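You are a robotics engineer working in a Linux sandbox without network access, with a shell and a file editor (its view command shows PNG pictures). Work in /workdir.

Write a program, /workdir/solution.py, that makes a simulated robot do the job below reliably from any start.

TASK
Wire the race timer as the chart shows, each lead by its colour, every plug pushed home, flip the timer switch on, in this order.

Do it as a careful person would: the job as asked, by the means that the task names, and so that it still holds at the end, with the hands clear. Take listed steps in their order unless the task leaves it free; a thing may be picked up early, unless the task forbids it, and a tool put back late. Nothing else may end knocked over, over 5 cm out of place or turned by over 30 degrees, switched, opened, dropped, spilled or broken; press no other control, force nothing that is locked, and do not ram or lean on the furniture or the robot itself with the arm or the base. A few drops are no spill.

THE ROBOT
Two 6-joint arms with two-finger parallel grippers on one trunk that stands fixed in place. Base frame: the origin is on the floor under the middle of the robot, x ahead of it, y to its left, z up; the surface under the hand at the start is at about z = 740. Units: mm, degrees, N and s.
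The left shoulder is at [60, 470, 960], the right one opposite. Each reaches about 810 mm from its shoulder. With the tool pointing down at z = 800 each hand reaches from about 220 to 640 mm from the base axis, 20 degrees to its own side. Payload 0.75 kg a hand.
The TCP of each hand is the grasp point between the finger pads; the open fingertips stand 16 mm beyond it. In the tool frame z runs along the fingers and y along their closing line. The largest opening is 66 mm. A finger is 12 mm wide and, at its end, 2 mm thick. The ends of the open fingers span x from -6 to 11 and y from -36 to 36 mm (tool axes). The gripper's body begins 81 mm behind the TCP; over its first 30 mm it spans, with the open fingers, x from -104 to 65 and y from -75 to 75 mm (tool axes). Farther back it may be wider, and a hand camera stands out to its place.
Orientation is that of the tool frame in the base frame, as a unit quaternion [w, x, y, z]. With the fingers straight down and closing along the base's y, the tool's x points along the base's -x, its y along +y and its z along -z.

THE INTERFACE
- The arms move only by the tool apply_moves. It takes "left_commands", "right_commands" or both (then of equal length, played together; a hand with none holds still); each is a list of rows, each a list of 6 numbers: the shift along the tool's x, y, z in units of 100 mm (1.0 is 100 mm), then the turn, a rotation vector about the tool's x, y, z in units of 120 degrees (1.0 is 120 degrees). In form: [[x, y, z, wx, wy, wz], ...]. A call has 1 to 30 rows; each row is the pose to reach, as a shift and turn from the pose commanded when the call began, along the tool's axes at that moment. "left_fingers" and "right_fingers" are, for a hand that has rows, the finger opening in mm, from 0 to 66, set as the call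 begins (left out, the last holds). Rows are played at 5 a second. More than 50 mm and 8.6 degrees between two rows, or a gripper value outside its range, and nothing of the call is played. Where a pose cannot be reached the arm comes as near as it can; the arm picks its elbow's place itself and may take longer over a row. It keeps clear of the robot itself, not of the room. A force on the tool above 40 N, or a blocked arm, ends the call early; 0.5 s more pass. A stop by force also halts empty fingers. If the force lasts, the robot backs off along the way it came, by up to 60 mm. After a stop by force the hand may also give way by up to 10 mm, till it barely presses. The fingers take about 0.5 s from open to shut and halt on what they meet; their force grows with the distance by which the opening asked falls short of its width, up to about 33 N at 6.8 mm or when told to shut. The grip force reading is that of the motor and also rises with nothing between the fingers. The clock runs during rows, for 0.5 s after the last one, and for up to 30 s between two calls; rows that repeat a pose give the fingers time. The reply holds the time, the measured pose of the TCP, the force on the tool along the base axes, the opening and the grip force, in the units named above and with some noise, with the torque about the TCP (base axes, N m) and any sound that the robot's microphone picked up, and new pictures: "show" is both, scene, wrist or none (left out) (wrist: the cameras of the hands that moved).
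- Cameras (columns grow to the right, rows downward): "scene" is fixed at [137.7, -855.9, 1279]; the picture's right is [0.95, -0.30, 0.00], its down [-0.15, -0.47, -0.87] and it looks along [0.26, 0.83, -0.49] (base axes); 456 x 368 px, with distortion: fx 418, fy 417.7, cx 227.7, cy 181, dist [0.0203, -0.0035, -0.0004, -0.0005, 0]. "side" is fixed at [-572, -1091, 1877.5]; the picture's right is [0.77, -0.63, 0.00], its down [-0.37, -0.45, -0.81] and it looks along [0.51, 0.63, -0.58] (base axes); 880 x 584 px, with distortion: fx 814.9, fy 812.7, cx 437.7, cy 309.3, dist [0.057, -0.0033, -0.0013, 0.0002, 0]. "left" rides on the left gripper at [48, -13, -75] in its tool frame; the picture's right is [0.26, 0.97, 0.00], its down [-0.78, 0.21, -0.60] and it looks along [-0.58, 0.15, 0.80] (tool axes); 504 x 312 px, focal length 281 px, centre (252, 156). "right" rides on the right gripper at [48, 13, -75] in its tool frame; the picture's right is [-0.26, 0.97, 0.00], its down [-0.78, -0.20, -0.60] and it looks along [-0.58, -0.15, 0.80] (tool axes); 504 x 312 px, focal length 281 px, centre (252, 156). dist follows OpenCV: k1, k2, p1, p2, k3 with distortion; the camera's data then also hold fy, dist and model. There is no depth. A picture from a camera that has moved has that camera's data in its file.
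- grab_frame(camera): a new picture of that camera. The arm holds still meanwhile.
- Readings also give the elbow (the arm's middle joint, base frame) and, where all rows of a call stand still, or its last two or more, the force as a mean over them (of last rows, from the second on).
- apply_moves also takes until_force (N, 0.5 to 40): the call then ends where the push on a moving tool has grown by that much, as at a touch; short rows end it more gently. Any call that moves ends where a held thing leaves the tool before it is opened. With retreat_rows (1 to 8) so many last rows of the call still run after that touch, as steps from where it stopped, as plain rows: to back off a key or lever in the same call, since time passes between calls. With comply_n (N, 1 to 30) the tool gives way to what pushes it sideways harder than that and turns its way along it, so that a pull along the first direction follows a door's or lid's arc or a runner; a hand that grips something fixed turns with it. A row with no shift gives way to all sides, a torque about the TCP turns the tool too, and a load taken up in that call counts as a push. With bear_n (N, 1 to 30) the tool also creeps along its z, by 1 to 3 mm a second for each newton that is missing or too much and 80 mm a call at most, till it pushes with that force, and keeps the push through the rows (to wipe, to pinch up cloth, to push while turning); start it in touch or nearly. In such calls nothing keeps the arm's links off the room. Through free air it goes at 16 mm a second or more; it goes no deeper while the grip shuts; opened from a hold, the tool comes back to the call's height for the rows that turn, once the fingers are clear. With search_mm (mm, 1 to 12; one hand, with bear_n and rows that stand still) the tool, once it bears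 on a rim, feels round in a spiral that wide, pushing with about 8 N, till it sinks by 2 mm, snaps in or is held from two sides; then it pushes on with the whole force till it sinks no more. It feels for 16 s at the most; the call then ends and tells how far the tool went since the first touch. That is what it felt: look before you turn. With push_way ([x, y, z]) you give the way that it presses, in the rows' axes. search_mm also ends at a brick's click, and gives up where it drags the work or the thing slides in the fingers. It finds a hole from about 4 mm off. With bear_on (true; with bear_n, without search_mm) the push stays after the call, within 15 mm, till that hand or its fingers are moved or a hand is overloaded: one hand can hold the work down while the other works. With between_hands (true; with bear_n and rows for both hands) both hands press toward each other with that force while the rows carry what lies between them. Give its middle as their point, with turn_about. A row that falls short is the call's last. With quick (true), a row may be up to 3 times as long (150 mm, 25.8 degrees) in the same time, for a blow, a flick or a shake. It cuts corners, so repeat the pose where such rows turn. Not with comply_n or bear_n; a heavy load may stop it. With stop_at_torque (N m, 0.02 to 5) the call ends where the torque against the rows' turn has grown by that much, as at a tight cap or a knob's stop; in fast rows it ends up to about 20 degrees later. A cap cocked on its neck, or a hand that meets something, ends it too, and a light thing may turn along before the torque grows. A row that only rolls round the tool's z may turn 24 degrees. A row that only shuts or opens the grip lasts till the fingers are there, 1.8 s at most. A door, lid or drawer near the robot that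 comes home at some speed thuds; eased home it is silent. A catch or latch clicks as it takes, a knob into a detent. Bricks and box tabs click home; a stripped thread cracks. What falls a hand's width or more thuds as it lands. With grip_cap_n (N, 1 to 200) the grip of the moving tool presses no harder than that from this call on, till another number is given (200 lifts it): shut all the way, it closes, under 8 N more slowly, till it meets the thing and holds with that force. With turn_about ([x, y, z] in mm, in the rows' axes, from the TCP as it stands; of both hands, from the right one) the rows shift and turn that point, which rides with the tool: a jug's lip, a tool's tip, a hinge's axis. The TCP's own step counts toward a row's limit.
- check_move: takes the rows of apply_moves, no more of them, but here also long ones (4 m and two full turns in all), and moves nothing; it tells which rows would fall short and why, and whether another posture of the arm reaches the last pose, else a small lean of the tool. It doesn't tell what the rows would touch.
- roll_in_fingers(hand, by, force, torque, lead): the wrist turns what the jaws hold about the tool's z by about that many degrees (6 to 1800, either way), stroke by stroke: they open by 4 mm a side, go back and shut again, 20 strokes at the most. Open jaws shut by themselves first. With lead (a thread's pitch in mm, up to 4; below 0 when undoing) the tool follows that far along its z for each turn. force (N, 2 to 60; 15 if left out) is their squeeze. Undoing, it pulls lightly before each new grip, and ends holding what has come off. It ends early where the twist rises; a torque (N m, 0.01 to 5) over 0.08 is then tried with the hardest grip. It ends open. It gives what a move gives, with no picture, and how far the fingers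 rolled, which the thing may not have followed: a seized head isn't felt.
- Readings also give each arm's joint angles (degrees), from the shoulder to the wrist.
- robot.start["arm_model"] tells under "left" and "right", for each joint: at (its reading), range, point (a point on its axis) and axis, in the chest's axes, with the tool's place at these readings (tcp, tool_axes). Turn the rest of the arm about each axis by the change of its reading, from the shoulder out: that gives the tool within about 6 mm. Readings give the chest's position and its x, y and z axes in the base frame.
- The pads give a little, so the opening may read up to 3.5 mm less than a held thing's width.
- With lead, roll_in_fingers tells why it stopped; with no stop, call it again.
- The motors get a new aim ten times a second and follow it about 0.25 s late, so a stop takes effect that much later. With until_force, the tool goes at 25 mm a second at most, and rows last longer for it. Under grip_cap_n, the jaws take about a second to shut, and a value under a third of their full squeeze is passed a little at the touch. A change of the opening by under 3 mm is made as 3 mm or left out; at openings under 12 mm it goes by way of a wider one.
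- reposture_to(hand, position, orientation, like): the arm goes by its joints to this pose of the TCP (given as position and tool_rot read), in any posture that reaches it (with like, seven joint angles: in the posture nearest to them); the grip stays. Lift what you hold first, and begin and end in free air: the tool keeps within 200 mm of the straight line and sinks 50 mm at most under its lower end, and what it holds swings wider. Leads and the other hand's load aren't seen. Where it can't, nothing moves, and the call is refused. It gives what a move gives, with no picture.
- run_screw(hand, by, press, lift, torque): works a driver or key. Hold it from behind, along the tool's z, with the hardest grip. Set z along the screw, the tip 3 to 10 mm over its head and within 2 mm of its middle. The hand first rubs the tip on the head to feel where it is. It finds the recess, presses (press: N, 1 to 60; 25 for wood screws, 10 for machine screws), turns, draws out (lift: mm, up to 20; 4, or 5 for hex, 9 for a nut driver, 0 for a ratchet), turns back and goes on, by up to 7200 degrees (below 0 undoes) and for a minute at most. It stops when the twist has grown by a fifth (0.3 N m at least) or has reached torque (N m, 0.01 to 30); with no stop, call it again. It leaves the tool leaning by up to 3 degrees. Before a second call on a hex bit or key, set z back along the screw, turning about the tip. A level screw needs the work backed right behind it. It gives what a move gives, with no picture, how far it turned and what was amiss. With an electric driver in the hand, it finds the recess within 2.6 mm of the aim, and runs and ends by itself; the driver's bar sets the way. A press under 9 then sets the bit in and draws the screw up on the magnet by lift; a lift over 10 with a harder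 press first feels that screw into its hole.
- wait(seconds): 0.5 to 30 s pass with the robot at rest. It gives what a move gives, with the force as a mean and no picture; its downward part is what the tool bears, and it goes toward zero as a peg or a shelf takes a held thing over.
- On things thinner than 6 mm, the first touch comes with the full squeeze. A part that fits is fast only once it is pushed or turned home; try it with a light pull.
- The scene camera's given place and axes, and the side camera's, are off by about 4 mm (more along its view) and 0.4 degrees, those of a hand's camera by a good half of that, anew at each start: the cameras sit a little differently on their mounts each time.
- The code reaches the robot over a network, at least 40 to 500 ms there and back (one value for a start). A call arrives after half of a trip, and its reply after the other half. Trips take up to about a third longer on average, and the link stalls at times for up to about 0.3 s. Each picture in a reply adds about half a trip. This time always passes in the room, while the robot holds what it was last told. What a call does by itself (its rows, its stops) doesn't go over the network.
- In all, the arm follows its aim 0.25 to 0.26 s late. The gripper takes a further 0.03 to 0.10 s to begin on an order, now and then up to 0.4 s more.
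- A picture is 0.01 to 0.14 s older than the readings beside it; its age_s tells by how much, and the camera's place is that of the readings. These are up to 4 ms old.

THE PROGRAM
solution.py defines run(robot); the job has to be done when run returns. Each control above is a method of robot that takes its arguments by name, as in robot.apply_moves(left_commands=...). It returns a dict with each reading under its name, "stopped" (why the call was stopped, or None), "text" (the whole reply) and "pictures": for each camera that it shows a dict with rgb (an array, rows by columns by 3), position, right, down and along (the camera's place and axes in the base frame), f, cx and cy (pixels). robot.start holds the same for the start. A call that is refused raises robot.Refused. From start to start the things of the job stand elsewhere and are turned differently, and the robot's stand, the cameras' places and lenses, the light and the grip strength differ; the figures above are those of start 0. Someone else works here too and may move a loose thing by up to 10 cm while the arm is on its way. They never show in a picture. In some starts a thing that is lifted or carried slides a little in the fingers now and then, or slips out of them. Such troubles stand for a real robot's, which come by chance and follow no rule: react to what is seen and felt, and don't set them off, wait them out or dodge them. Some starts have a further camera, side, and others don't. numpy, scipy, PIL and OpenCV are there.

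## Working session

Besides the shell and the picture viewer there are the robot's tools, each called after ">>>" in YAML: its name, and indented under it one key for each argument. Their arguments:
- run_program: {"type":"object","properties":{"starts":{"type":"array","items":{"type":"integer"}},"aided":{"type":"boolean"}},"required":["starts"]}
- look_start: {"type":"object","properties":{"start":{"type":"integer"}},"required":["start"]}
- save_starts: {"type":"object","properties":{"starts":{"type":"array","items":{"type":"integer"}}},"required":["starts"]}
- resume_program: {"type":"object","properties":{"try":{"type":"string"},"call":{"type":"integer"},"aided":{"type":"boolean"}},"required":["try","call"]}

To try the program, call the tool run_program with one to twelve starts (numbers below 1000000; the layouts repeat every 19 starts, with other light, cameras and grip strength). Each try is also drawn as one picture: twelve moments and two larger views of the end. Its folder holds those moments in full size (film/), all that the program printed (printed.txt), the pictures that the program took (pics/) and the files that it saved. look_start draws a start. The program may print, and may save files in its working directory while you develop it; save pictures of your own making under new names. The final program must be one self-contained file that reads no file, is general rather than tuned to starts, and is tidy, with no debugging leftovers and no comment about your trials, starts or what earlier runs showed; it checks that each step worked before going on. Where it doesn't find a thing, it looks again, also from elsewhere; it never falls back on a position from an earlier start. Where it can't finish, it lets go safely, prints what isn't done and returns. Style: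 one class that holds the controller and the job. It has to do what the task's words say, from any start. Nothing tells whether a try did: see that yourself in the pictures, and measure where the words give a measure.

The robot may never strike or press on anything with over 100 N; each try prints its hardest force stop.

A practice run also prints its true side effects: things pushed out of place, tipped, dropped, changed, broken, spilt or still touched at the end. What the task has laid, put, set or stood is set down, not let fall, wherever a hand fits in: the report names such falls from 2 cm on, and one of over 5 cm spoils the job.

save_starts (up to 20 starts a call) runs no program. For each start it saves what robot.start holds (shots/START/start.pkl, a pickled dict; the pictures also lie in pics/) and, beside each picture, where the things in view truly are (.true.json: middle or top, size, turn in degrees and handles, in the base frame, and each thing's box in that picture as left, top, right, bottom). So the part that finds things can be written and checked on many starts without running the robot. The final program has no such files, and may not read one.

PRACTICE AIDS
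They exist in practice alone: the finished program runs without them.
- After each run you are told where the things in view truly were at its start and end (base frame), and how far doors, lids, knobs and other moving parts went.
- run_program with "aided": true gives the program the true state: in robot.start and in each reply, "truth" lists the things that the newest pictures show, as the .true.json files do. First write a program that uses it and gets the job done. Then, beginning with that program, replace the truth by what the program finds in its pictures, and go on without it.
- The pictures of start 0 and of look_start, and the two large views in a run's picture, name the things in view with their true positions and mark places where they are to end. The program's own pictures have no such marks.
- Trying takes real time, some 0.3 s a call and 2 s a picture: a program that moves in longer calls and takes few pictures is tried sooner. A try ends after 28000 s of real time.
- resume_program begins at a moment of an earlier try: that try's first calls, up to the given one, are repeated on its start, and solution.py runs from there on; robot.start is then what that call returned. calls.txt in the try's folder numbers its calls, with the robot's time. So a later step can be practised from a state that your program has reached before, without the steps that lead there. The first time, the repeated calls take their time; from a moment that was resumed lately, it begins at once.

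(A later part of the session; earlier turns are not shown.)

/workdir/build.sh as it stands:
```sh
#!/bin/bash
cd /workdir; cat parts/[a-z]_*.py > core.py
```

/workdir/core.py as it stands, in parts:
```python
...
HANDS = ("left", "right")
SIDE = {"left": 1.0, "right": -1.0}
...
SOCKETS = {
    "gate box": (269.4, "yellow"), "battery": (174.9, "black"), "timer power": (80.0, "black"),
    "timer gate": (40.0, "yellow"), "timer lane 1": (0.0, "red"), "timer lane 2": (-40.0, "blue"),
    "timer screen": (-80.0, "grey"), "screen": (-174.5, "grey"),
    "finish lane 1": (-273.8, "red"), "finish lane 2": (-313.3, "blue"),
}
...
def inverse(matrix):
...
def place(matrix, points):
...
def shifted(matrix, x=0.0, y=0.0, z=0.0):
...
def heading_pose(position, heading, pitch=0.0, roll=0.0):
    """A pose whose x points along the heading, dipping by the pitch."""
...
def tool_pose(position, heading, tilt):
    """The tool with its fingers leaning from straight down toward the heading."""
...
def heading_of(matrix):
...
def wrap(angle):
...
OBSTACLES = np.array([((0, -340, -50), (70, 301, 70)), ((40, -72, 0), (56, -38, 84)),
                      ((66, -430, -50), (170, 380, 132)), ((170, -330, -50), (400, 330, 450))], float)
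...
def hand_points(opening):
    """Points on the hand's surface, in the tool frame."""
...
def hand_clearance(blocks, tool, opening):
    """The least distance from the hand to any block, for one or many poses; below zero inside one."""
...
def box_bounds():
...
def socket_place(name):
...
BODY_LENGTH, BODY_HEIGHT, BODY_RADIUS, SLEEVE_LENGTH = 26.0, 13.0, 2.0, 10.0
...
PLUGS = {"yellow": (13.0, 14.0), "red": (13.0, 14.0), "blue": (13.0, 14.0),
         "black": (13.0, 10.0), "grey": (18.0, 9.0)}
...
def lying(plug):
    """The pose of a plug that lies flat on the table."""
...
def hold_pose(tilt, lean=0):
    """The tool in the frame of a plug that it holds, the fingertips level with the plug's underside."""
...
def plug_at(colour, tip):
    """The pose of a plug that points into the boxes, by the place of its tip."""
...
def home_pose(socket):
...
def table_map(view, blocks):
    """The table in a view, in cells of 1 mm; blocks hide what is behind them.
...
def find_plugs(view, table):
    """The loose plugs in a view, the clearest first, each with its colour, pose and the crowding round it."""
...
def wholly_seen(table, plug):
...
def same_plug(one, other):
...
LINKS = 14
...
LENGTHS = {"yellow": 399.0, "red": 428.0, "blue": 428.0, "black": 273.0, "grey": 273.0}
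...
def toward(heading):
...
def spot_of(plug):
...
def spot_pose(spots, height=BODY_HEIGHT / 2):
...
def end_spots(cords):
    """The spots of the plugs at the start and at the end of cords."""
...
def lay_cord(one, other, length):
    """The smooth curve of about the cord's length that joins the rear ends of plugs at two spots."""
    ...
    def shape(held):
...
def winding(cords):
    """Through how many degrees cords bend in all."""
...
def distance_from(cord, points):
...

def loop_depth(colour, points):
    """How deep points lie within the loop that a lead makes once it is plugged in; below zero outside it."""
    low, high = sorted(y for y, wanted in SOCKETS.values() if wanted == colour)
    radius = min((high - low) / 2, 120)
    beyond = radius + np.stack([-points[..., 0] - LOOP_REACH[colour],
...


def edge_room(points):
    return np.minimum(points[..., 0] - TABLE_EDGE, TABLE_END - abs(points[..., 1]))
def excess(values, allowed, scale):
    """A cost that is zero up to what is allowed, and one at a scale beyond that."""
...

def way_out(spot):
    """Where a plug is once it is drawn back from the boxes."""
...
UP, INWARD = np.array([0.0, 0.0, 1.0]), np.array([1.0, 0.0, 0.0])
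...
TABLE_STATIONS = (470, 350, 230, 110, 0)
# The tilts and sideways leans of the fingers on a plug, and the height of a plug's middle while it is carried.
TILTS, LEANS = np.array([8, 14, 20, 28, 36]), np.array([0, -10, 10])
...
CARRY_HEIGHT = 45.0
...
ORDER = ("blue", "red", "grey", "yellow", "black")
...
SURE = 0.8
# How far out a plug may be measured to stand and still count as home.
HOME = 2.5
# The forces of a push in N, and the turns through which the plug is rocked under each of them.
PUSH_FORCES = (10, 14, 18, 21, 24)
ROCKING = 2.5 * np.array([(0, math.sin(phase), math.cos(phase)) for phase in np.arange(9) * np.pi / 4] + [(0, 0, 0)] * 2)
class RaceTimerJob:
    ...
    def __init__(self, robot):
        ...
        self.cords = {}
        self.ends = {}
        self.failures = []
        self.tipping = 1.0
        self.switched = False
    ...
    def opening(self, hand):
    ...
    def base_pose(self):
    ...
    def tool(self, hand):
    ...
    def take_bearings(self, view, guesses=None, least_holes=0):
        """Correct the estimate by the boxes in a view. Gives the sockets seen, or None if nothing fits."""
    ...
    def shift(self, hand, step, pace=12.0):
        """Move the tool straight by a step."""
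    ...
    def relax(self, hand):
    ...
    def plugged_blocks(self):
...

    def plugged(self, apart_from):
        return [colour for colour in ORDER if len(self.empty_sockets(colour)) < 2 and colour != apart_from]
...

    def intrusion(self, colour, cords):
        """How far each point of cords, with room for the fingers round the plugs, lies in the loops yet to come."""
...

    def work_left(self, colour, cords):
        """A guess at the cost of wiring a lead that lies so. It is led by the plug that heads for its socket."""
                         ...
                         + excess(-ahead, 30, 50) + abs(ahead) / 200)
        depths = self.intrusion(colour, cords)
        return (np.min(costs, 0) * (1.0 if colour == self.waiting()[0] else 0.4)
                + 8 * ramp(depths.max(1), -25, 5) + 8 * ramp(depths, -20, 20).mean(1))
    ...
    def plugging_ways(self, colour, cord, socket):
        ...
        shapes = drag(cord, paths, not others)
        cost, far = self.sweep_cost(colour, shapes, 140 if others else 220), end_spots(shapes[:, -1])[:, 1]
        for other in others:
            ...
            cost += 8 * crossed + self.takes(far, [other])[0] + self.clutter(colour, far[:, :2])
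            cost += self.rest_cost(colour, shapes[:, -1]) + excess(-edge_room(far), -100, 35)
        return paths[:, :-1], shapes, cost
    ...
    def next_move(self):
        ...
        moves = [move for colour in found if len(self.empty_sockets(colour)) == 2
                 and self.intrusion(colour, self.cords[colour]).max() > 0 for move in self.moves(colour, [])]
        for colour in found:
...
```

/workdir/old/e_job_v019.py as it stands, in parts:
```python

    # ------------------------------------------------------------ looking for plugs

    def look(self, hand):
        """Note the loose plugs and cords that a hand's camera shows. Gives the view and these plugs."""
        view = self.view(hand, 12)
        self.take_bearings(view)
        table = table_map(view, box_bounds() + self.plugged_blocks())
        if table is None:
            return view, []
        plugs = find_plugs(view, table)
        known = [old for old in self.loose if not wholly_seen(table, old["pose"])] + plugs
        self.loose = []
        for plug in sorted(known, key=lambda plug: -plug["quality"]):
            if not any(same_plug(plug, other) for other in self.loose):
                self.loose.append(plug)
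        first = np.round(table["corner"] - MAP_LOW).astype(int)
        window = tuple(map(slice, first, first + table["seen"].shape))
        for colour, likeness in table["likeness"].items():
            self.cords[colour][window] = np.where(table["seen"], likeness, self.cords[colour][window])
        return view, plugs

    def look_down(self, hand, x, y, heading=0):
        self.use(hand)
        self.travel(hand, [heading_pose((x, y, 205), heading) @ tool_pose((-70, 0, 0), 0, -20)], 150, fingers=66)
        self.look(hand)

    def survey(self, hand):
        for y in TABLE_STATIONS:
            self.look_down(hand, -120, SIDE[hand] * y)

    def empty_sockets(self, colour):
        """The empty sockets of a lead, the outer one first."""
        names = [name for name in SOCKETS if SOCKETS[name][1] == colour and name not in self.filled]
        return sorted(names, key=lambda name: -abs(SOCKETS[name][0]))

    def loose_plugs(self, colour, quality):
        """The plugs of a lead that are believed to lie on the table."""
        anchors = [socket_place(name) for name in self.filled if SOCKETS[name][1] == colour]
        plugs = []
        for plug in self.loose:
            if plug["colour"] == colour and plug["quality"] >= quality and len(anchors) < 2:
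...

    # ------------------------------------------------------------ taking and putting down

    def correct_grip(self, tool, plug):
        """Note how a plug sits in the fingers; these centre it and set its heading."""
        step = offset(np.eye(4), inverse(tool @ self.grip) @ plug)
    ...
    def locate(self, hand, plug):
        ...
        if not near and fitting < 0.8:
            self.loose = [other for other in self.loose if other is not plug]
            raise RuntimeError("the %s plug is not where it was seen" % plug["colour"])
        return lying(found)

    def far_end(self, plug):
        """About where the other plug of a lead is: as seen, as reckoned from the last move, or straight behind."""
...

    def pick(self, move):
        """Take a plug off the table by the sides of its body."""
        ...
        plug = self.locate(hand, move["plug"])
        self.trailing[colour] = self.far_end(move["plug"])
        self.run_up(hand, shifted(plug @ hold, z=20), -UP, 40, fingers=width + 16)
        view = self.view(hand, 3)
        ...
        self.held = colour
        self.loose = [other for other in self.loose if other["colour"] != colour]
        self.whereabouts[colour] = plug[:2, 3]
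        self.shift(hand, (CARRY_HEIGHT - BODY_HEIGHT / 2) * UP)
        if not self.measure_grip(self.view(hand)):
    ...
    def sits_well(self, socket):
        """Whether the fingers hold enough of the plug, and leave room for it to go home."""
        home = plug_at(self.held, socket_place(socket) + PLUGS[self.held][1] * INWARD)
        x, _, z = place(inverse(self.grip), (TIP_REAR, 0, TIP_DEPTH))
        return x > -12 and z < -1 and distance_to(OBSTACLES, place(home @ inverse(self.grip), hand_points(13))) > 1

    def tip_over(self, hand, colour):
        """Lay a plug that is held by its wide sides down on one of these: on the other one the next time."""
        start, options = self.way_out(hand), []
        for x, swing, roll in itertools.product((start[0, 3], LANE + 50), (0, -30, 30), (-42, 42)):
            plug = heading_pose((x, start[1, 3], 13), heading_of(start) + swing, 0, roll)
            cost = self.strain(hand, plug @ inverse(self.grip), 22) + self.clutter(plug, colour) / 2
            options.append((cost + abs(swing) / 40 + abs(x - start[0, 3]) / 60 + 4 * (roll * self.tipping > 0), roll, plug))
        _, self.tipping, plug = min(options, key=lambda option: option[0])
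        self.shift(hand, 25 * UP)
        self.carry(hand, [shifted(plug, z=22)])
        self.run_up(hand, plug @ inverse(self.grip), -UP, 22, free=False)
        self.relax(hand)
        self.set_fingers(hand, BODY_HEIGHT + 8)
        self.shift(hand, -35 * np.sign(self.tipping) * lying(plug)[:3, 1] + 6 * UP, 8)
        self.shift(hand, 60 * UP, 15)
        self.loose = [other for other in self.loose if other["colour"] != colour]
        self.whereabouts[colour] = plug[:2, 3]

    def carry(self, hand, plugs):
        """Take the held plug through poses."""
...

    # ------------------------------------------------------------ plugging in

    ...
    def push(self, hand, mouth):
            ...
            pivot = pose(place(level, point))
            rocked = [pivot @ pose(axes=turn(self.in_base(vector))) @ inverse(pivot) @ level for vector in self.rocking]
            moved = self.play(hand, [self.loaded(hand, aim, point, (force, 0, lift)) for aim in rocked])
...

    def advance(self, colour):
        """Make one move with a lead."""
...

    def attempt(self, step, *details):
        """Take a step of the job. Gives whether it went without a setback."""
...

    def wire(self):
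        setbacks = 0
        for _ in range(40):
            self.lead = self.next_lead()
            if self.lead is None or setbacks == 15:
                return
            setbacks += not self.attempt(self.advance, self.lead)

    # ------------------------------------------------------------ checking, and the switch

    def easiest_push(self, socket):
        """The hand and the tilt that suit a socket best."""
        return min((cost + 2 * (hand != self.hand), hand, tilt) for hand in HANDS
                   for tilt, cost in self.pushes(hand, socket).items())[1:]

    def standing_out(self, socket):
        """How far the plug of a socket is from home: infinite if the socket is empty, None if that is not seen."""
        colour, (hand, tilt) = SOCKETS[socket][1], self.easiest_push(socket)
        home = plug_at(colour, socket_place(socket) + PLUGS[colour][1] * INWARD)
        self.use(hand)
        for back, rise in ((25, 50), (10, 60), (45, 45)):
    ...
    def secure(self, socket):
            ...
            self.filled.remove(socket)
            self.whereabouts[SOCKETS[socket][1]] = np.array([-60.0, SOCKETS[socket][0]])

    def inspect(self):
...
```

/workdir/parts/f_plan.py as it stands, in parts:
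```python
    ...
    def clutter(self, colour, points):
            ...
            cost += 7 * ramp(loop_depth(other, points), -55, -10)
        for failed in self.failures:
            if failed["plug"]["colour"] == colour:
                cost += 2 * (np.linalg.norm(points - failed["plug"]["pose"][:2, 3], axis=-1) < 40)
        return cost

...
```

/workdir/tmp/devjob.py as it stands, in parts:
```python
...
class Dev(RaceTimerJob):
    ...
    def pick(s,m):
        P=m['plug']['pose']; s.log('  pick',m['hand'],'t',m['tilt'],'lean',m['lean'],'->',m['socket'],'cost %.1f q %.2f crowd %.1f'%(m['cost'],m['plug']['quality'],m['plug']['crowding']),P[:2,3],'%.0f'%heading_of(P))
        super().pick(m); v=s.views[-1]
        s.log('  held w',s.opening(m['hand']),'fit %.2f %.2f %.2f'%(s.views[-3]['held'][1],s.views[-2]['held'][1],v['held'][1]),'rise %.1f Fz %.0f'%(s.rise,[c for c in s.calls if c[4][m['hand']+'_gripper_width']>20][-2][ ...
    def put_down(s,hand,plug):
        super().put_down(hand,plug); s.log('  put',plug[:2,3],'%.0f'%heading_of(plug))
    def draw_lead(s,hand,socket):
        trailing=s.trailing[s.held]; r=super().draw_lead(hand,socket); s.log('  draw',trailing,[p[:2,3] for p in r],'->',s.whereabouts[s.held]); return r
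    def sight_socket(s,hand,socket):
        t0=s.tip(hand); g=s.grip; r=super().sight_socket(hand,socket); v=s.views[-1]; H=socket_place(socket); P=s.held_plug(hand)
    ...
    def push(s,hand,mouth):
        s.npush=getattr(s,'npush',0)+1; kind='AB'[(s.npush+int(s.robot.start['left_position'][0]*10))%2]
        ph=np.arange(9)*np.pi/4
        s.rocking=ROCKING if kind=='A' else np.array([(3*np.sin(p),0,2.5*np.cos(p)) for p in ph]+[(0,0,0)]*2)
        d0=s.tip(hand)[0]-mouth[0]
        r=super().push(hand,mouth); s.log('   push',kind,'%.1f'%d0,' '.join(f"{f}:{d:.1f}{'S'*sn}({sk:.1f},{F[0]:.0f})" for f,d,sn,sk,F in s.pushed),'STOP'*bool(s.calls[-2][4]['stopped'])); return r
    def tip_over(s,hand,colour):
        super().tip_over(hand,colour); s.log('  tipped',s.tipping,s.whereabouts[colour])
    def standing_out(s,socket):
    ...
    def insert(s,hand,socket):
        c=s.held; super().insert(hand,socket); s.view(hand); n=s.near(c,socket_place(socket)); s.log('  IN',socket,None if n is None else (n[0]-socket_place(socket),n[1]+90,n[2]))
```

View /workdir/tmp/z.png

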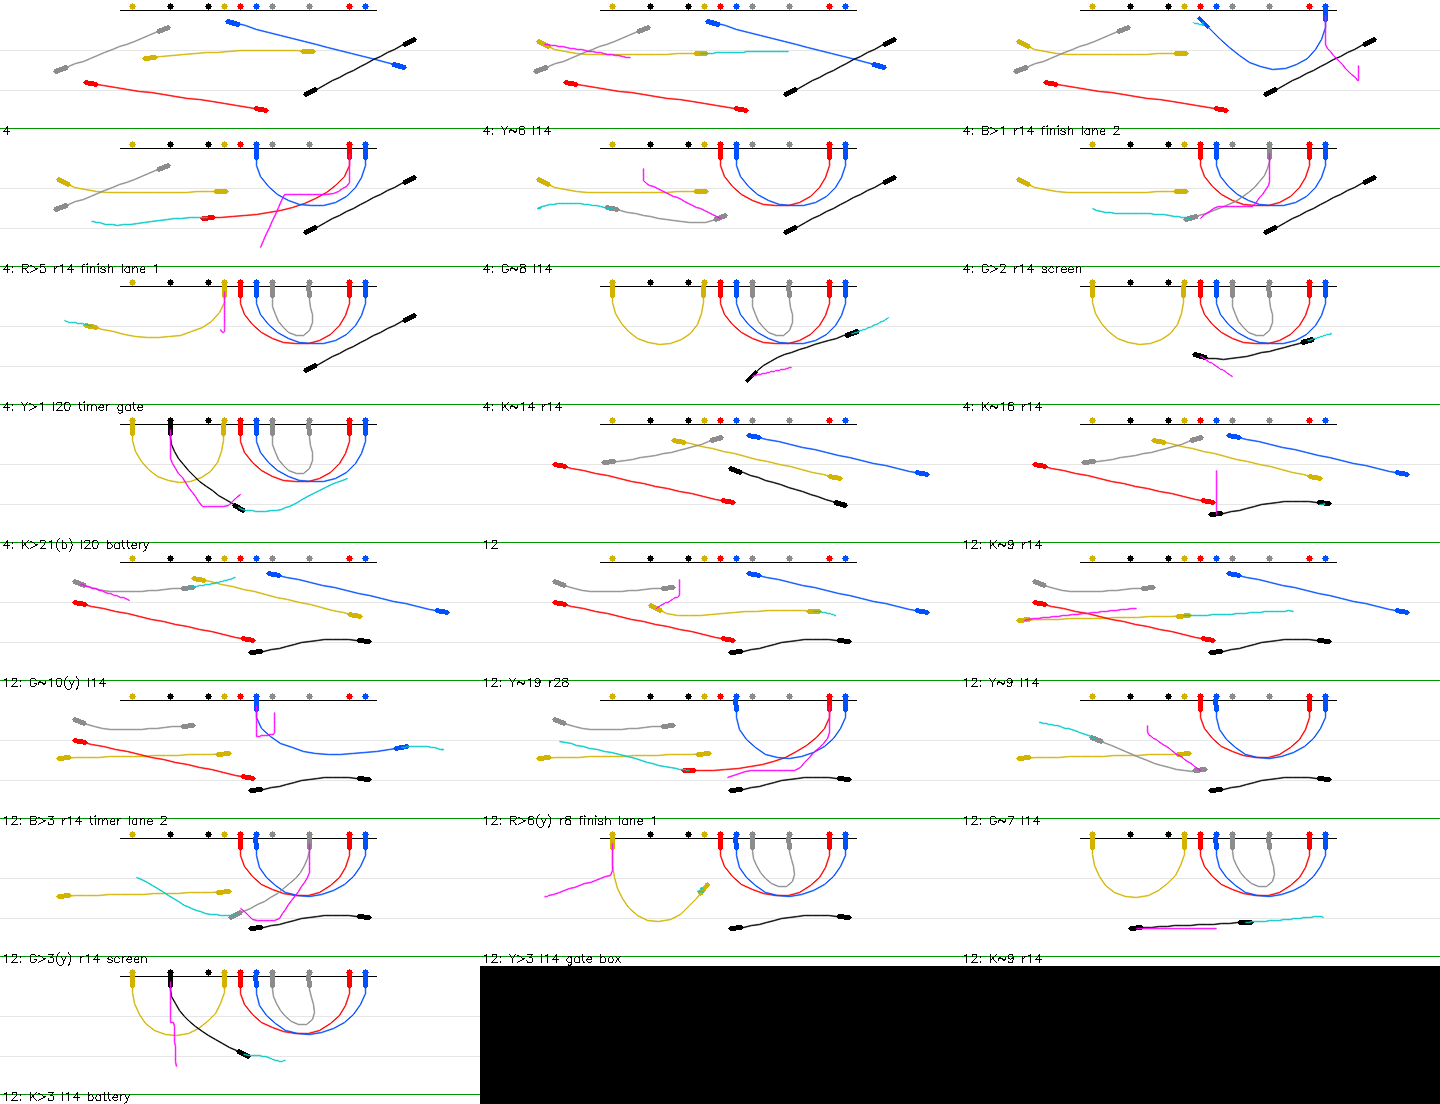

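```bash
cd /workdir; export OMP_NUM_THREADS=1 OPENBLAS_NUM_THREADS=1
python - <<'E'
s=open('parts/d_cord.py').read()
s=s.replace('''def loop_depth(colour, points):
    """How deep points lie within the loop that a lead makes once it is plugged in; below zero outside it."""
    low, high = sorted(y for y, wanted in SOCKETS.values() if wanted == colour)
''','''def loop_span(colour):
    return sorted(y for y, wanted in SOCKETS.values() if wanted == colour)


def loop_depth(colour, points):
    """How deep points lie within the loop that a lead makes once it is plugged in; below zero outside it."""
    low, high = loop_span(colour)
''')
s=s.replace('''def edge_room(''','''def intrusion(colour, cords, others):
    """How far each point of a lead's cords, with room for the fingers round its plugs, lies in other leads' loops.

    A point beyond a loop has yet to be drawn past it, so that counts as well.
    """
    depths = [np.full(cords.shape[:-1], -99.0)]
    for other in others:
        beyond = loop_span(colour)[0] > loop_span(other)[1]
        depths.append(loop_depth(other, np.maximum(cords, (-np.inf, np.mean(loop_span(other)))) if beyond else cords))
    return np.max(depths, 0) + np.r_[32, np.zeros(LINKS - 1), 32]


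def edge_room(''')
open('parts/d_cord.py','w').write(s)
s=open('parts/f_plan.py').read()
a=s.index('    def intrusion(');b=s.index('    def work_left')
s=s[:a]+s[b:]
s=s.replace('''    def plugged(self''','''    def sooner(self, colour):
        return [other for other in self.waiting() if ORDER.index(other) < ORDER.index(colour)]

    def plugged(self''')
s=s.replace("depths = self.intrusion(colour, cords)","depths = intrusion(colour, cords, self.sooner(colour) + self.plugged(colour))")
s=s.replace("(1.0 if colour == self.waiting()[0] else 0.4)","(0.4 if self.sooner(colour) else 1.0)")
s=s.replace("self.intrusion(colour, self.cords[colour]).max() > 0 for","intrusion(colour, self.cords[colour], self.sooner(colour)).max() > 0\n                 for")
s=s.replace("140 if others else 220","110 if others else 220")
s=s.replace("+ excess(-edge_room(far), -100, 35)","+ excess(-edge_room(far), -100, 35) + excess(far[:, 0], -70, 25)")
open('parts/f_plan.py','w').write(s)
s=open('parts/e_ctl.py').read()
s=s.replace("        self.ends = {}\n","        self.ends = {}\n        self.searched = set()\n")
s=s.replace("# The tilts and","# Places at which it looks for a plug that is not where it should be.\nSEARCH_PLACES = np.array(list(itertools.product((-100, -215), range(-480, 481, 160))), float)\n# The tilts and")
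s=s.replace("HOME = 2.5\n","HOME = 2.5\n")
open('parts/e_ctl.py','w').write(s)

old=open('old/e_job_v019.py').read()
def part(a,b): return old[old.index(a):old.index(b)]
head='''
    # ------------------------------------------------------------ looking for plugs

    def look(self, hand):
        """Note the loose plugs that a hand's camera shows. Gives the view and these plugs."""
        view = self.view(hand, 12)
        self.take_bearings(view)
        table = table_map(view, box_bounds() + self.plugged_blocks())
        plugs = find_plugs(view, table) if table else []
        known = list(plugs)
        for old in self.loose:
            again = [plug for plug in plugs if plug["colour"] == old["colour"] and unmoved(plug["pose"], old["pose"])]
            if again or not table or not wholly_seen(table, old["pose"]):
                known.append(old)
            elif old["quality"] >= SURE:
                self.searched.discard(old["colour"])
        self.loose = []
        for plug in sorted(known, key=lambda plug: -plug["quality"]):
            if not any(same_plug(plug, other) for other in self.loose):
                self.loose.append(plug)
        return view, plugs

    def look_down(self, hand, x, y, height):
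        self.use(hand)
        self.travel(hand, [tool_pose((x - 70, y, height), 0, -20)], 140, fingers=66)
        self.look(hand)

    def survey(self, hand):
        for y in TABLE_STATIONS:
            self.look_down(hand, -120, SIDE[hand] * y, 205)

    def forget(self, colour):
        self.loose = [plug for plug in self.loose if plug["colour"] != colour]
        self.searched.discard(colour)

    def join_ends(self, colour):
        """Settle which sightings are a lead's ends, and how its cord lies. An end that is not seen has no quality."""
        fixed = [{"colour": colour, "pose": home_pose(name), "quality": 2.0, "socket": name}
                 for name in self.filled if SOCKETS[name][1] == colour]
        sightings = fixed + [plug for plug in self.loose if plug["colour"] == colour]
        if not sightings:
            self.ends.pop(colour, None)
            return
        first = spot_of(sightings[0]["pose"])
        guess = np.r_[first[:2] - LENGTHS[colour] * toward(first[2]), first[2] + 180]
        if colour in self.cords:
            near, far = sorted(end_spots(self.cords[colour]), key=lambda spot: np.linalg.norm((spot - first)[:2]))
            guess = far if np.linalg.norm((near - first)[:2]) < 60 else guess
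        unseen = {"colour": colour, "pose": spot_pose(guess), "quality": 0}
        options = [(sightings[0]["quality"] + (0 if fixed else 0.5), (sightings[0], unseen))]
        for pair in itertools.combinations(sightings, 2):
            one, other = (spot_of(end["pose"]) for end in pair)
            if np.linalg.norm((one - other)[:2]) < LENGTHS[colour] + 30:
                bends = winding(lay_cord(one, other, LENGTHS[colour]))
                options.append((pair[0]["quality"] + pair[1]["quality"] - bends / 800, pair))
        self.ends[colour] = max(options, key=lambda option: option[0])[1]
        self.cords[colour] = lay_cord(*(spot_of(end["pose"]) for end in self.ends[colour]), LENGTHS[colour])

    def doubtful_places(self, colour):
        """Where to look for a lead's plugs: where they are thought to be, and round about if one is not seen."""
        if colour not in self.ends:
            return list(self.cords[colour][[0, -1]] if colour in self.cords else []) + list(SEARCH_PLACES)
        ends = self.ends[colour]
        places = [end["pose"][:2, 3] for end in ends if end["quality"] < SURE]
        if ends[1]["quality"] == 0:
            within = np.linalg.norm(SEARCH_PLACES - ends[0]["pose"][:2, 3], axis=1) < LENGTHS[colour] + 80
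            places += sorted(SEARCH_PLACES[within], key=lambda spot: np.linalg.norm(spot - places[-1]))[:7]
        return places

    def find(self, colour):
        """Look until a lead's plugs are seen well, or no place is left to look at."""
        looked = []
        self.join_ends(colour)
        while colour not in self.searched and len(looked) < 16:
            places = [spot for spot in self.doubtful_places(colour) if all(np.linalg.norm(spot - done) > 40 for done in looked)]
            if not places:
                break
            looked.append(places[0])
            x, y = np.clip(places[0] + (30, 0), (-200, -520), (-95, 520))
            middle = place(inverse(self.base_pose()), (x, y, 0))[1]
            self.look_down(self.hand if SIDE[self.hand] * middle > -30 else HANDS[int(middle < 0)], x, y, 165)
            self.join_ends(colour)
        self.searched.add(colour)
'''
take='''
    # ------------------------------------------------------------ taking and putting down

'''+part('    def correct_grip','    def far_end')+part('    def pick(','    def tip_over')+'''    def tip_over(self, hand, colour):
        """Lay a plug that is held by its wide sides down on one of these: on the other one the next time."""
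        start, options = way_out(spot_of(self.held_plug(hand))), []
        for x, swing, roll in itertools.product((start[0], -150), (0, -30, 30), (-42, 42)):
            plug = heading_pose((x, start[1], 13), start[2] + swing, 0, roll)
            cost = self.strain(hand, plug @ inverse(self.grip), 22) + self.clutter(colour, plug[:2, 3])
            options.append((cost + abs(swing) / 40 + abs(x - start[0]) / 60 + 4 * (roll * self.tipping > 0), roll, plug))
        _, self.tipping, plug = min(options, key=lambda option: option[0])
        self.shift(hand, 25 * UP)
        self.carry(hand, [shifted(plug, z=22)])
        self.run_up(hand, plug @ inverse(self.grip), -UP, 22, free=False)
        self.relax(hand)
        self.set_fingers(hand, BODY_HEIGHT + 8)
        self.shift(hand, -35 * np.sign(self.tipping) * lying(plug)[:3, 1] + 6 * UP, 8)
        self.shift(hand, 60 * UP, 15)

'''+part('    def carry(','    def way_out')+'''    def draw(self, hand, path, shapes):
        """Draw a lead along a path by its held plug. It, and any lead that it brushes, has to be looked at again."""
        self.cords[self.held] = shapes[-1]
        for colour, cord in self.cords.items():
            if min(distance_from(cord, shapes[0]).min(), distance_from(cord, shapes[:, LINKS // 2:]).min()) < 18:
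                self.forget(colour)
        self.carry(hand, spot_pose(np.vstack([way_out(spot_of(self.held_plug(hand))), path[2:]]), CARRY_HEIGHT))

    def put_down(self, hand, spot):
        self.run_up(hand, shifted(spot_pose(spot) @ inverse(self.grip), z=-2), -UP, 35, free=False)
        self.relax(hand)
        colour, self.held = self.held, None
        self.set_fingers(hand, PLUGS[colour][0] + 13)
        self.shift(hand, 60 * UP, 15)

    def lay_aside(self, hand):
        """Lay the held plug down at the handiest place that the present grip allows."""
        colour, spot = self.held, spot_of(self.held_plug(hand))
        far = max(end_spots(self.cords[colour]), key=lambda end: np.linalg.norm((end - spot)[:2]))
        paths, shapes, cost = self.shifting_ways(colour, lay_cord(spot, far, LENGTHS[colour]))
        cost += self.work_left(colour, shapes[:, -1]) + self.carrying_cost(colour, hand, inverse(self.grip)[None], paths)[:, 0]
        self.draw(hand, paths[cost.argmin()], shapes[cost.argmin()])
        self.put_down(hand, paths[cost.argmin(), -1])

'''
take=take.replace('''        self.trailing[colour] = self.far_end(move["plug"])
''','').replace('''        self.loose = [other for other in self.loose if other["colour"] != colour]
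        self.whereabouts[colour] = plug[:2, 3]
        self.shift(hand, (CARRY''','''        self.shift(hand, (CARRY''')
take=take.replace('''            self.loose = [other for other in self.loose if other is not plug]
''','')
take=take.replace('''        home = plug_at(self.held, socket_place(socket) + PLUGS[self.held][1] * INWARD)
''','').replace("distance_to(OBSTACLES, place(home @ inverse(self.grip), hand_points(13))) > 1","hand_clearance(OBSTACLES, home_pose(socket) @ inverse(self.grip), 13) > 1")
ins=part('    # ------------------------------------------------------------ plugging in','    def advance(')+'''    def advance(self, move):
        """Make one move with a lead."""
        hand, socket = move["hand"], move["socket"]
        self.pick(move)
        if socket and not self.sits_well(socket):
            raise RuntimeError("the %s plug sits too far forward or back in the fingers" % self.held)
        self.draw(hand, move["path"], move["shapes"])
        if socket:
            self.insert(hand, socket)
        else:
            self.put_down(hand, move["path"][-1])

    def let_go(self):
        """After a setback, lay down what is held and bring the hand up."""
        hand, stopped = self.hand, self.reply["stopped"]
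        with contextlib.suppress(RuntimeError, self.robot.Refused):
            self.relax(hand)
            if self.held and self.opening(hand) > 8 and not stopped:
                self.lay_aside(hand)
        with contextlib.suppress(RuntimeError, self.robot.Refused):
            if self.held and self.opening(hand) > 8:
                self.put_down(hand, way_out(spot_of(self.held_plug(hand))))
        self.held = None
        with contextlib.suppress(RuntimeError, self.robot.Refused):
            self.relax(hand)
            self.set_fingers(hand, np.clip(self.opening(hand), 28, 66))
            self.shift(hand, max(0, 90 - self.tool(hand)[2, 3]) * UP, 15)

'''+part('    def attempt(','    def wire(')+'''    def wire(self):
        """Make moves until every socket is filled, or nothing is left to try."""
        for _ in range(MOST_MOVES):
            if not self.waiting() or len(self.failures) >= MOST_FAILURES:
                return
            for colour in self.waiting():
                self.attempt(self.find, colour)
            move = self.next_move()
            if move is None:
                self.searched.clear()
                return
            if not self.attempt(self.advance, move):
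                self.failures.append(move)
            self.forget(move["plug"]["colour"])

'''
rest=old[old.index('    # ------------------------------------------------------------ checking, and the switch'):]
rest=rest.replace('''for tilt, cost in self.pushes(hand, socket).items())[1:]''','''for tilt, cost in zip(TILTS, self.pushes(hand, socket)))[1:]''')
rest=rest.replace('''        home = plug_at(colour, socket_place(socket) + PLUGS[colour][1] * INWARD)
''','''        home = home_pose(socket)
''')
rest=rest.replace('''            self.whereabouts[SOCKETS[socket][1]] = np.array([-60.0, SOCKETS[socket][0]])
''','''            self.forget(SOCKETS[socket][1])
''')
open('parts/g_job.py','w').write(take+ins+rest)
open('parts/f_plan.py','w').write(head+open('parts/f_plan.py').read()) if False else None
p=open('parts/f_plan.py').read(); open('parts/f_plan.py','w').write(head+p)
s=open('parts/c_plug.py').read()
s+='''

def unmoved(one, other):
    return np.linalg.norm((one - other)[:2, 3]) < 10 and abs(wrap(heading_of(one) - heading_of(other))) < 20
'''
open('parts/c_plug.py','w').write(s)
s=open('parts/e_ctl.py').read()
s=s.replace("# The forces of a push","MOST_MOVES, MOST_FAILURES = 32, 12\n# The forces of a push")
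open('parts/e_ctl.py','w').write(s)
E
wc -l parts/*; ./build.sh; python -m pyflakes core.py 2>&1 | head; grep -n "whereabouts\|trailing\|LANE\|distance_to\|self.lead\b" core.py; sed -n '/    def pick/,/    def sits_well/p' core.py
```

```text
   204 parts/a_geo.py
   338 parts/b_see.py
   224 parts/c_plug.py
   158 parts/d_cord.py
   335 parts/e_ctl.py
   245 parts/f_plan.py
   376 parts/g_job.py
  1880 total
python3.13: No module named pyflakes
    def pick(self, move):
        """Take a plug off the table by the sides of its body."""
        hand, colour, hold = move["hand"], move["plug"]["colour"], hold_pose(move["tilt"], move["lean"])
        width = PLUGS[colour][0]
        self.use(hand)
        plug = self.locate(hand, move["plug"])
        self.run_up(hand, shifted(plug @ hold, z=20), -UP, 40, fingers=width + 16)
        view = self.view(hand, 3)
        closer, fitting = measure_plug(view, colour, plug, CLOSE_SPREADS)
        view["held"] = (closer, fitting)
        if fitting < 0.45:
            raise RuntimeError("the %s plug is not under the fingers" % colour)
        plug, gap = lying(closer), 16 if move["plug"]["crowding"] < 0.5 else 11
        self.run_up(hand, shifted(plug @ hold, z=-3), -UP, 40, fingers=width + gap, free=False)
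        self.relax(hand)
        rise = (self.tool(hand) - plug @ hold)[2, 3]
        if rise > 7:
            raise RuntimeError("the fingers came down on something at the %s plug" % colour)
        self.grip = inverse(hold_pose(move["tilt"]))
        self.correct_grip(self.tool(hand), shifted(plug, z=min(0, rise)))
        self.rise = rise
        if not self.set_fingers(hand, 0) or abs(self.opening(hand) - width) > 3:
            self.set_fingers(hand, 0)
        if width > BODY_HEIGHT and abs(self.opening(hand) - (BODY_HEIGHT - 1.2)) < 1.5:
            self.tip_over(hand, colour)
            raise RuntimeError("the %s plug stood on its narrow side" % colour)
        if abs(self.opening(hand) - (width - 1.2)) > 1.8:
            raise RuntimeError("the fingers shut to %.1f mm on the %s plug" % (self.opening(hand), colour))
        self.held = colour
        self.shift(hand, (CARRY_HEIGHT - BODY_HEIGHT / 2) * UP)
        if not self.measure_grip(self.view(hand)):
            raise RuntimeError("the %s plug does not sit well in the fingers" % colour)

    def sits_well(self, socket):
```

```bash
cd /workdir; export OMP_NUM_THREADS=1 OPENBLAS_NUM_THREADS=1
python - <<'E'
s=open('parts/f_plan.py').read()
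s=s.replace('''        sightings = fixed + [plug for plug in self.loose if plug["colour"] == colour]
''','''        sightings = fixed + [plug for plug in self.loose if plug["colour"] == colour
                             and plug["quality"] > 0.5 + 0.13 * min(2, len(self.failures_at(plug)))]
''')
s=s.replace('''    def join_ends(''','''    def failures_at(self, plug):
        return [move for move in self.failures if move["plug"]["colour"] == plug["colour"] and same_plug(move["plug"], plug)]

    def join_ends(''')
s=s.replace('''        for failed in self.failures:
            if same_plug(failed["plug"], plug) and failed["hand"] == hand:
                cost += 0.5 + (TILTS == failed["tilt"])
''','''        for failed in self.failures_at(plug):
            cost += (failed["hand"] == hand) * (0.5 + (TILTS == failed["tilt"]))
''')
open('parts/f_plan.py','w').write(s)
s=open('parts/g_job.py').read()
s=s.replace("for vector in self.rocking]","for vector in ROCKING]")
open('parts/g_job.py','w').write(s)

s=open('tmp/devjob.py').read()
a=s.index('    def advance(');b=s.index('    def attempt(')
s=s[:a]+'''    def snap(s):
        T=[]
        for cam in ('scene','side'):
            if cam in s.robot.start['pictures'] and s.truth0: T+=[t for t in s.robot.grab_frame(camera=cam).get('truth',[]) if t['name'].endswith(' plug') and not any(t['name']==u['name'] and np.linalg.norm(np.subtract(t['centre'],u['centre']))<5 for u in T)]
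        return [(t['name'].split()[0],np.array(t['centre'])-s.origin(),t['yaw']+90,t['tilt']) for t in T]
    def next_move(s):
        s.step=getattr(s,'step',0)+1; assert s.step<=getattr(s,'limit',99); T=s.snap(); s.ncall=s.robot.n
        d={k:v for k,v in s.__dict__.items() if k not in('robot','views','calls')}; d['reply']={k:v for k,v in s.reply.items() if k!='pictures'}
        t=time.process_time(); m=super().next_move(); d['move']=m; d['T']=T
        pickle.dump(d,open(f's{s.step}.pkl','wb'))
        s.log('STEP',s.step,'cpu %.1f'%(time.process_time()-t),' '.join(c[:3]+':'+','.join('%.2f'%e['quality'] for e in s.ends.get(c,[])) for c in s.waiting() if min([e['quality'] for e in s.ends.get(c,[])],default=0)<SURE))
        return m
'''+s[b:]
s=s.replace("s.log('  pick',m['hand'],","s.log('  pick',m['plug']['colour'],m['hand'],")
s=s.replace('''    def put_down(s,hand,plug):
        super().put_down(hand,plug); s.log('  put',plug[:2,3],'%.0f'%heading_of(plug))
''','''    def put_down(s,hand,spot):
        super().put_down(hand,spot); s.log('  put',spot)
''')
a=s.index('    def draw_lead(');b=s.index('    def sight_socket(')
s=s[:a]+s[b:]
a=s.index("        s.npush=");b=s.index("        d0=s.tip")
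s=s[:a]+s[b:]
s=s.replace("s.log('   push',kind,","s.log('   push',").replace(",s.tipping,s.whereabouts[colour])",",s.tipping)")
s=s.replace("c=s.held; super().insert(hand,socket); s.view(hand); n=s.near(c,socket_place(socket)); s.log('  IN',socket,None if n is None else (n[0]-socket_place(socket),n[1]+90,n[2]))","super().insert(hand,socket); s.log('  IN',socket)")
s=s.replace("        V=[]\n","        s.log('END',[(c,p[:2]) for c,p,h,t in s.snap() if not any(abs(p[1]-y)<3 and p[0]>-(15.5 if c in('grey','black') else 12.5) and k==c for y,k in SOCKETS.values())]); V=[]\n")
open('tmp/devjob.py','w').write(s)
E
./build.sh; cat solution.py; cat > solution.py <<'E'
import sys; sys.path.insert(0,'/workdir/tmp')
from devjob import *
def run(robot):
    j=Dev(robot)
    try: j.do_job()
    finally: j.save()
E
cat > tmp/t22.py <<'E'
# smoke test of the job's planning glue on recorded views
from f import *
from sim import make
D=load('019_start41'); j=make(3); j.cords={}; j.loose=[]; j.searched=set(); j.errors=np.zeros(64)
V=[v for v in D['views'] if v['tag']=='look'][:10]
j.take_bearings=lambda v:None
for v in V:
    j.view=lambda h,m,v=v:v; j.look('left')
for c in ORDER:
    j.join_ends(c); print(c,[(spot_of(e['pose']),round(e['quality'],2)) for e in j.ends[c]],j.doubtful_places(c))
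t=time.time(); m=j.next_move(); print(time.time()-t,{k:v for k,v in m.items() if k not in('shapes','plug')})
j.held='red'; j.grip=inverse(hold_pose(14)); j.held_plug=lambda h:spot_pose(np.array([-40.,-274,0]),40); j.draw=lambda h,p,s:print(p); j.put_down=lambda h,s:print(s); j.lay_aside('right')
E
cd tmp; python t22.py; (python sim.py 4 7 0 1 > s1.txt & python sim.py 6 11 18 13 > s2.txt; wait); cat s1.txt s2.txt
```

```text
import sys; sys.path.insert(0,'/workdir/tmp')
from devjob import *
def run(robot):
    j=Dev(robot)
    try: j.do_job()
    finally: j.save()
blue [(array([-152.2,  -38.9,   86.7]), np.float64(0.98)), (array([-176.1, -461.2,  -93.1]), np.float64(0.95))] []
red [(array([-191.8,  322.9,   95.4]), np.float64(0.99)), (array([-115.2,  -90.6,  -78.7]), np.float64(0.98))] []
grey [(array([-93. , 451.7,  75.8]), np.float64(0.96)), (array([-158.9,  185.6, -106.1]), np.float64(0.83))] []
yellow [(array([-37.6,  71.6,  93.5]), np.float64(0.99)), (array([ -27.9, -319.7,  -88.2]), np.float64(0.97))] []
black [(array([-201.5, -302.4,  -83.9]), np.float64(0.99)), (array([-231.2,  -32.8,   96.4]), np.float64(0.99))] []
3.9178051948547363 {'cost': np.float64(6.866856470889359), 'hand': 'left', 'tilt': np.int64(14), 'lean': np.int64(-10), 'socket': None, 'path': array([[-37.6,  71.6,  93.2],
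       [-85. ,  71.6,  93.2],
       [-75. , 207.8,  92.8],
       [-55. , 480. ,  91.9]])}
[[ -40.  -274.   -63. ]
 [ -85.  -274.   -63. ]
 [-205.  -369.3  -72.3]
 [-205.  -560.   -90.9]]
[-205.  -560.   -90.9]
4 14 64 0 Y~6 K~15 B>3 B>0 R>5 R>1 G~8 G>2 G>2 Y>1 Y>1 K~17 K>1 K>1
7 13 47 1 Y~7 K~11 B>1 B>0 R>5 R>0 G~11 G>3(y) G>2 Y>2 Y>0 K>3 K>1
0 15 72 2 R~6 Y~5 K~17 K~9 B>1 B>1 R>8 R>2 G~12(y) G>5(k) G>2 Y>1 Y>1 K>2 K>1
1 15 63 3 Y~5 R~8 K~17 K~11(rb) B>1 B>1 R>3 R>1 G~8 G>2(y) G>2 Y>1 Y>1 K>1 K>1
6 15 60 1 Y~7 R~9 K~18(b) B>1 B>0 R~8 R>3 R>1 G~7 G>1 G>2 Y>1 Y>1 K>1 K>1
11 13 45 2 Y~7(b) K~12(r) B>2 B>1 R>5 R>0 G~7 G>2 G>2 Y>1 Y>1 K>2 K>1
18 14 59 0 Y~6 K~11 B>1 B>1 R~10 R>5 R>2 G~8 G>3 G>2 Y>1 Y>1 K>7 K>1
13 16 89 4 Y~7(rb) R~11 K~15 K~7 B>2 B>1 R~11 R>7(y) R>1 G~12 G>4(y) G>2 Y>3 Y>1 K>2 K>1
```

```bash
cd /workdir && ls && ls parts tmp runs && wc -l parts/*.py && cat build.sh && cat solution.py
```

```text
__pycache__
build.sh
core.py
old
parts
pics
runs
shots
solution.py
start0
tmp
parts:
a_geo.py
b_see.py
c_plug.py
d_cord.py
e_ctl.py
f_plan.py
g_job.py

runs:
002_start0
003_start0
003_start1
003_start7
004_start0
005_start0
006_start0
007_start0
007_start5
008_start0
009_start0
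010_start0
011_start0
012_start0
013_start0
014_start0
014_start1
014_start13
015_start21
015_start22
015_start24
015_start27
015_start30
015_start31
015_start37
016_start0
016_start21
016_start3
017_start0
017_start21
017_start3
017_start5
018_start3
019_start40
019_start41
019_start42
019_start43
019_start44
019_start46
019_start47
019_start48
019_start49
019_start50

tmp:
__pycache__
a.py
b.py
ba.py
c.py
crop.py
d.py
dets_019_start40.pkl
dets_019_start41.pkl
dets_019_start43.pkl
dets_019_start46.pkl
dets_019_start47.pkl
dets_019_start48.pkl
dets_019_start49.pkl
dets_019_start50.pkl
dev.py
devjob.py
drags.pkl
e.py
f.py
fit.py
g.py
g2.py
geo.py
h.py
i.py
j.py
kin.py
lay.py
m.png
mont.py
plot.py
res.pkl
res2.pkl
rod.py
rows.pkl
s1.txt
s2.txt
sheet.py
sheet0.png
sheet12.png
sheet18.png
sheet6.png
sim.py
t1.py
t10.py
t11.py
t12.py
t13.py
t14.py
t15.py
t16.py
t17.py
t18.py
t19.py
t2.py
t20.py
t21.py
t22.py
t3.py
t4.py
t5.py
t6.py
t7.py
t8.py
t9.py
tr.py
tr.sh
v.py
views.pkl
z.png
z1.png
zoom.py
   204 parts/a_geo.py
   338 parts/b_see.py
   224 parts/c_plug.py
   158 parts/d_cord.py
   335 parts/e_ctl.py
   248 parts/f_plan.py
   376 parts/g_job.py
  1883 total
#!/bin/bash
cd /workdir; cat parts/[a-z]_*.py > core.py
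import sys; sys.path.insert(0,'/workdir/tmp')
from devjob import *
def run(robot):
    j=Dev(robot)
    try: j.do_job()
    finally: j.save()
```

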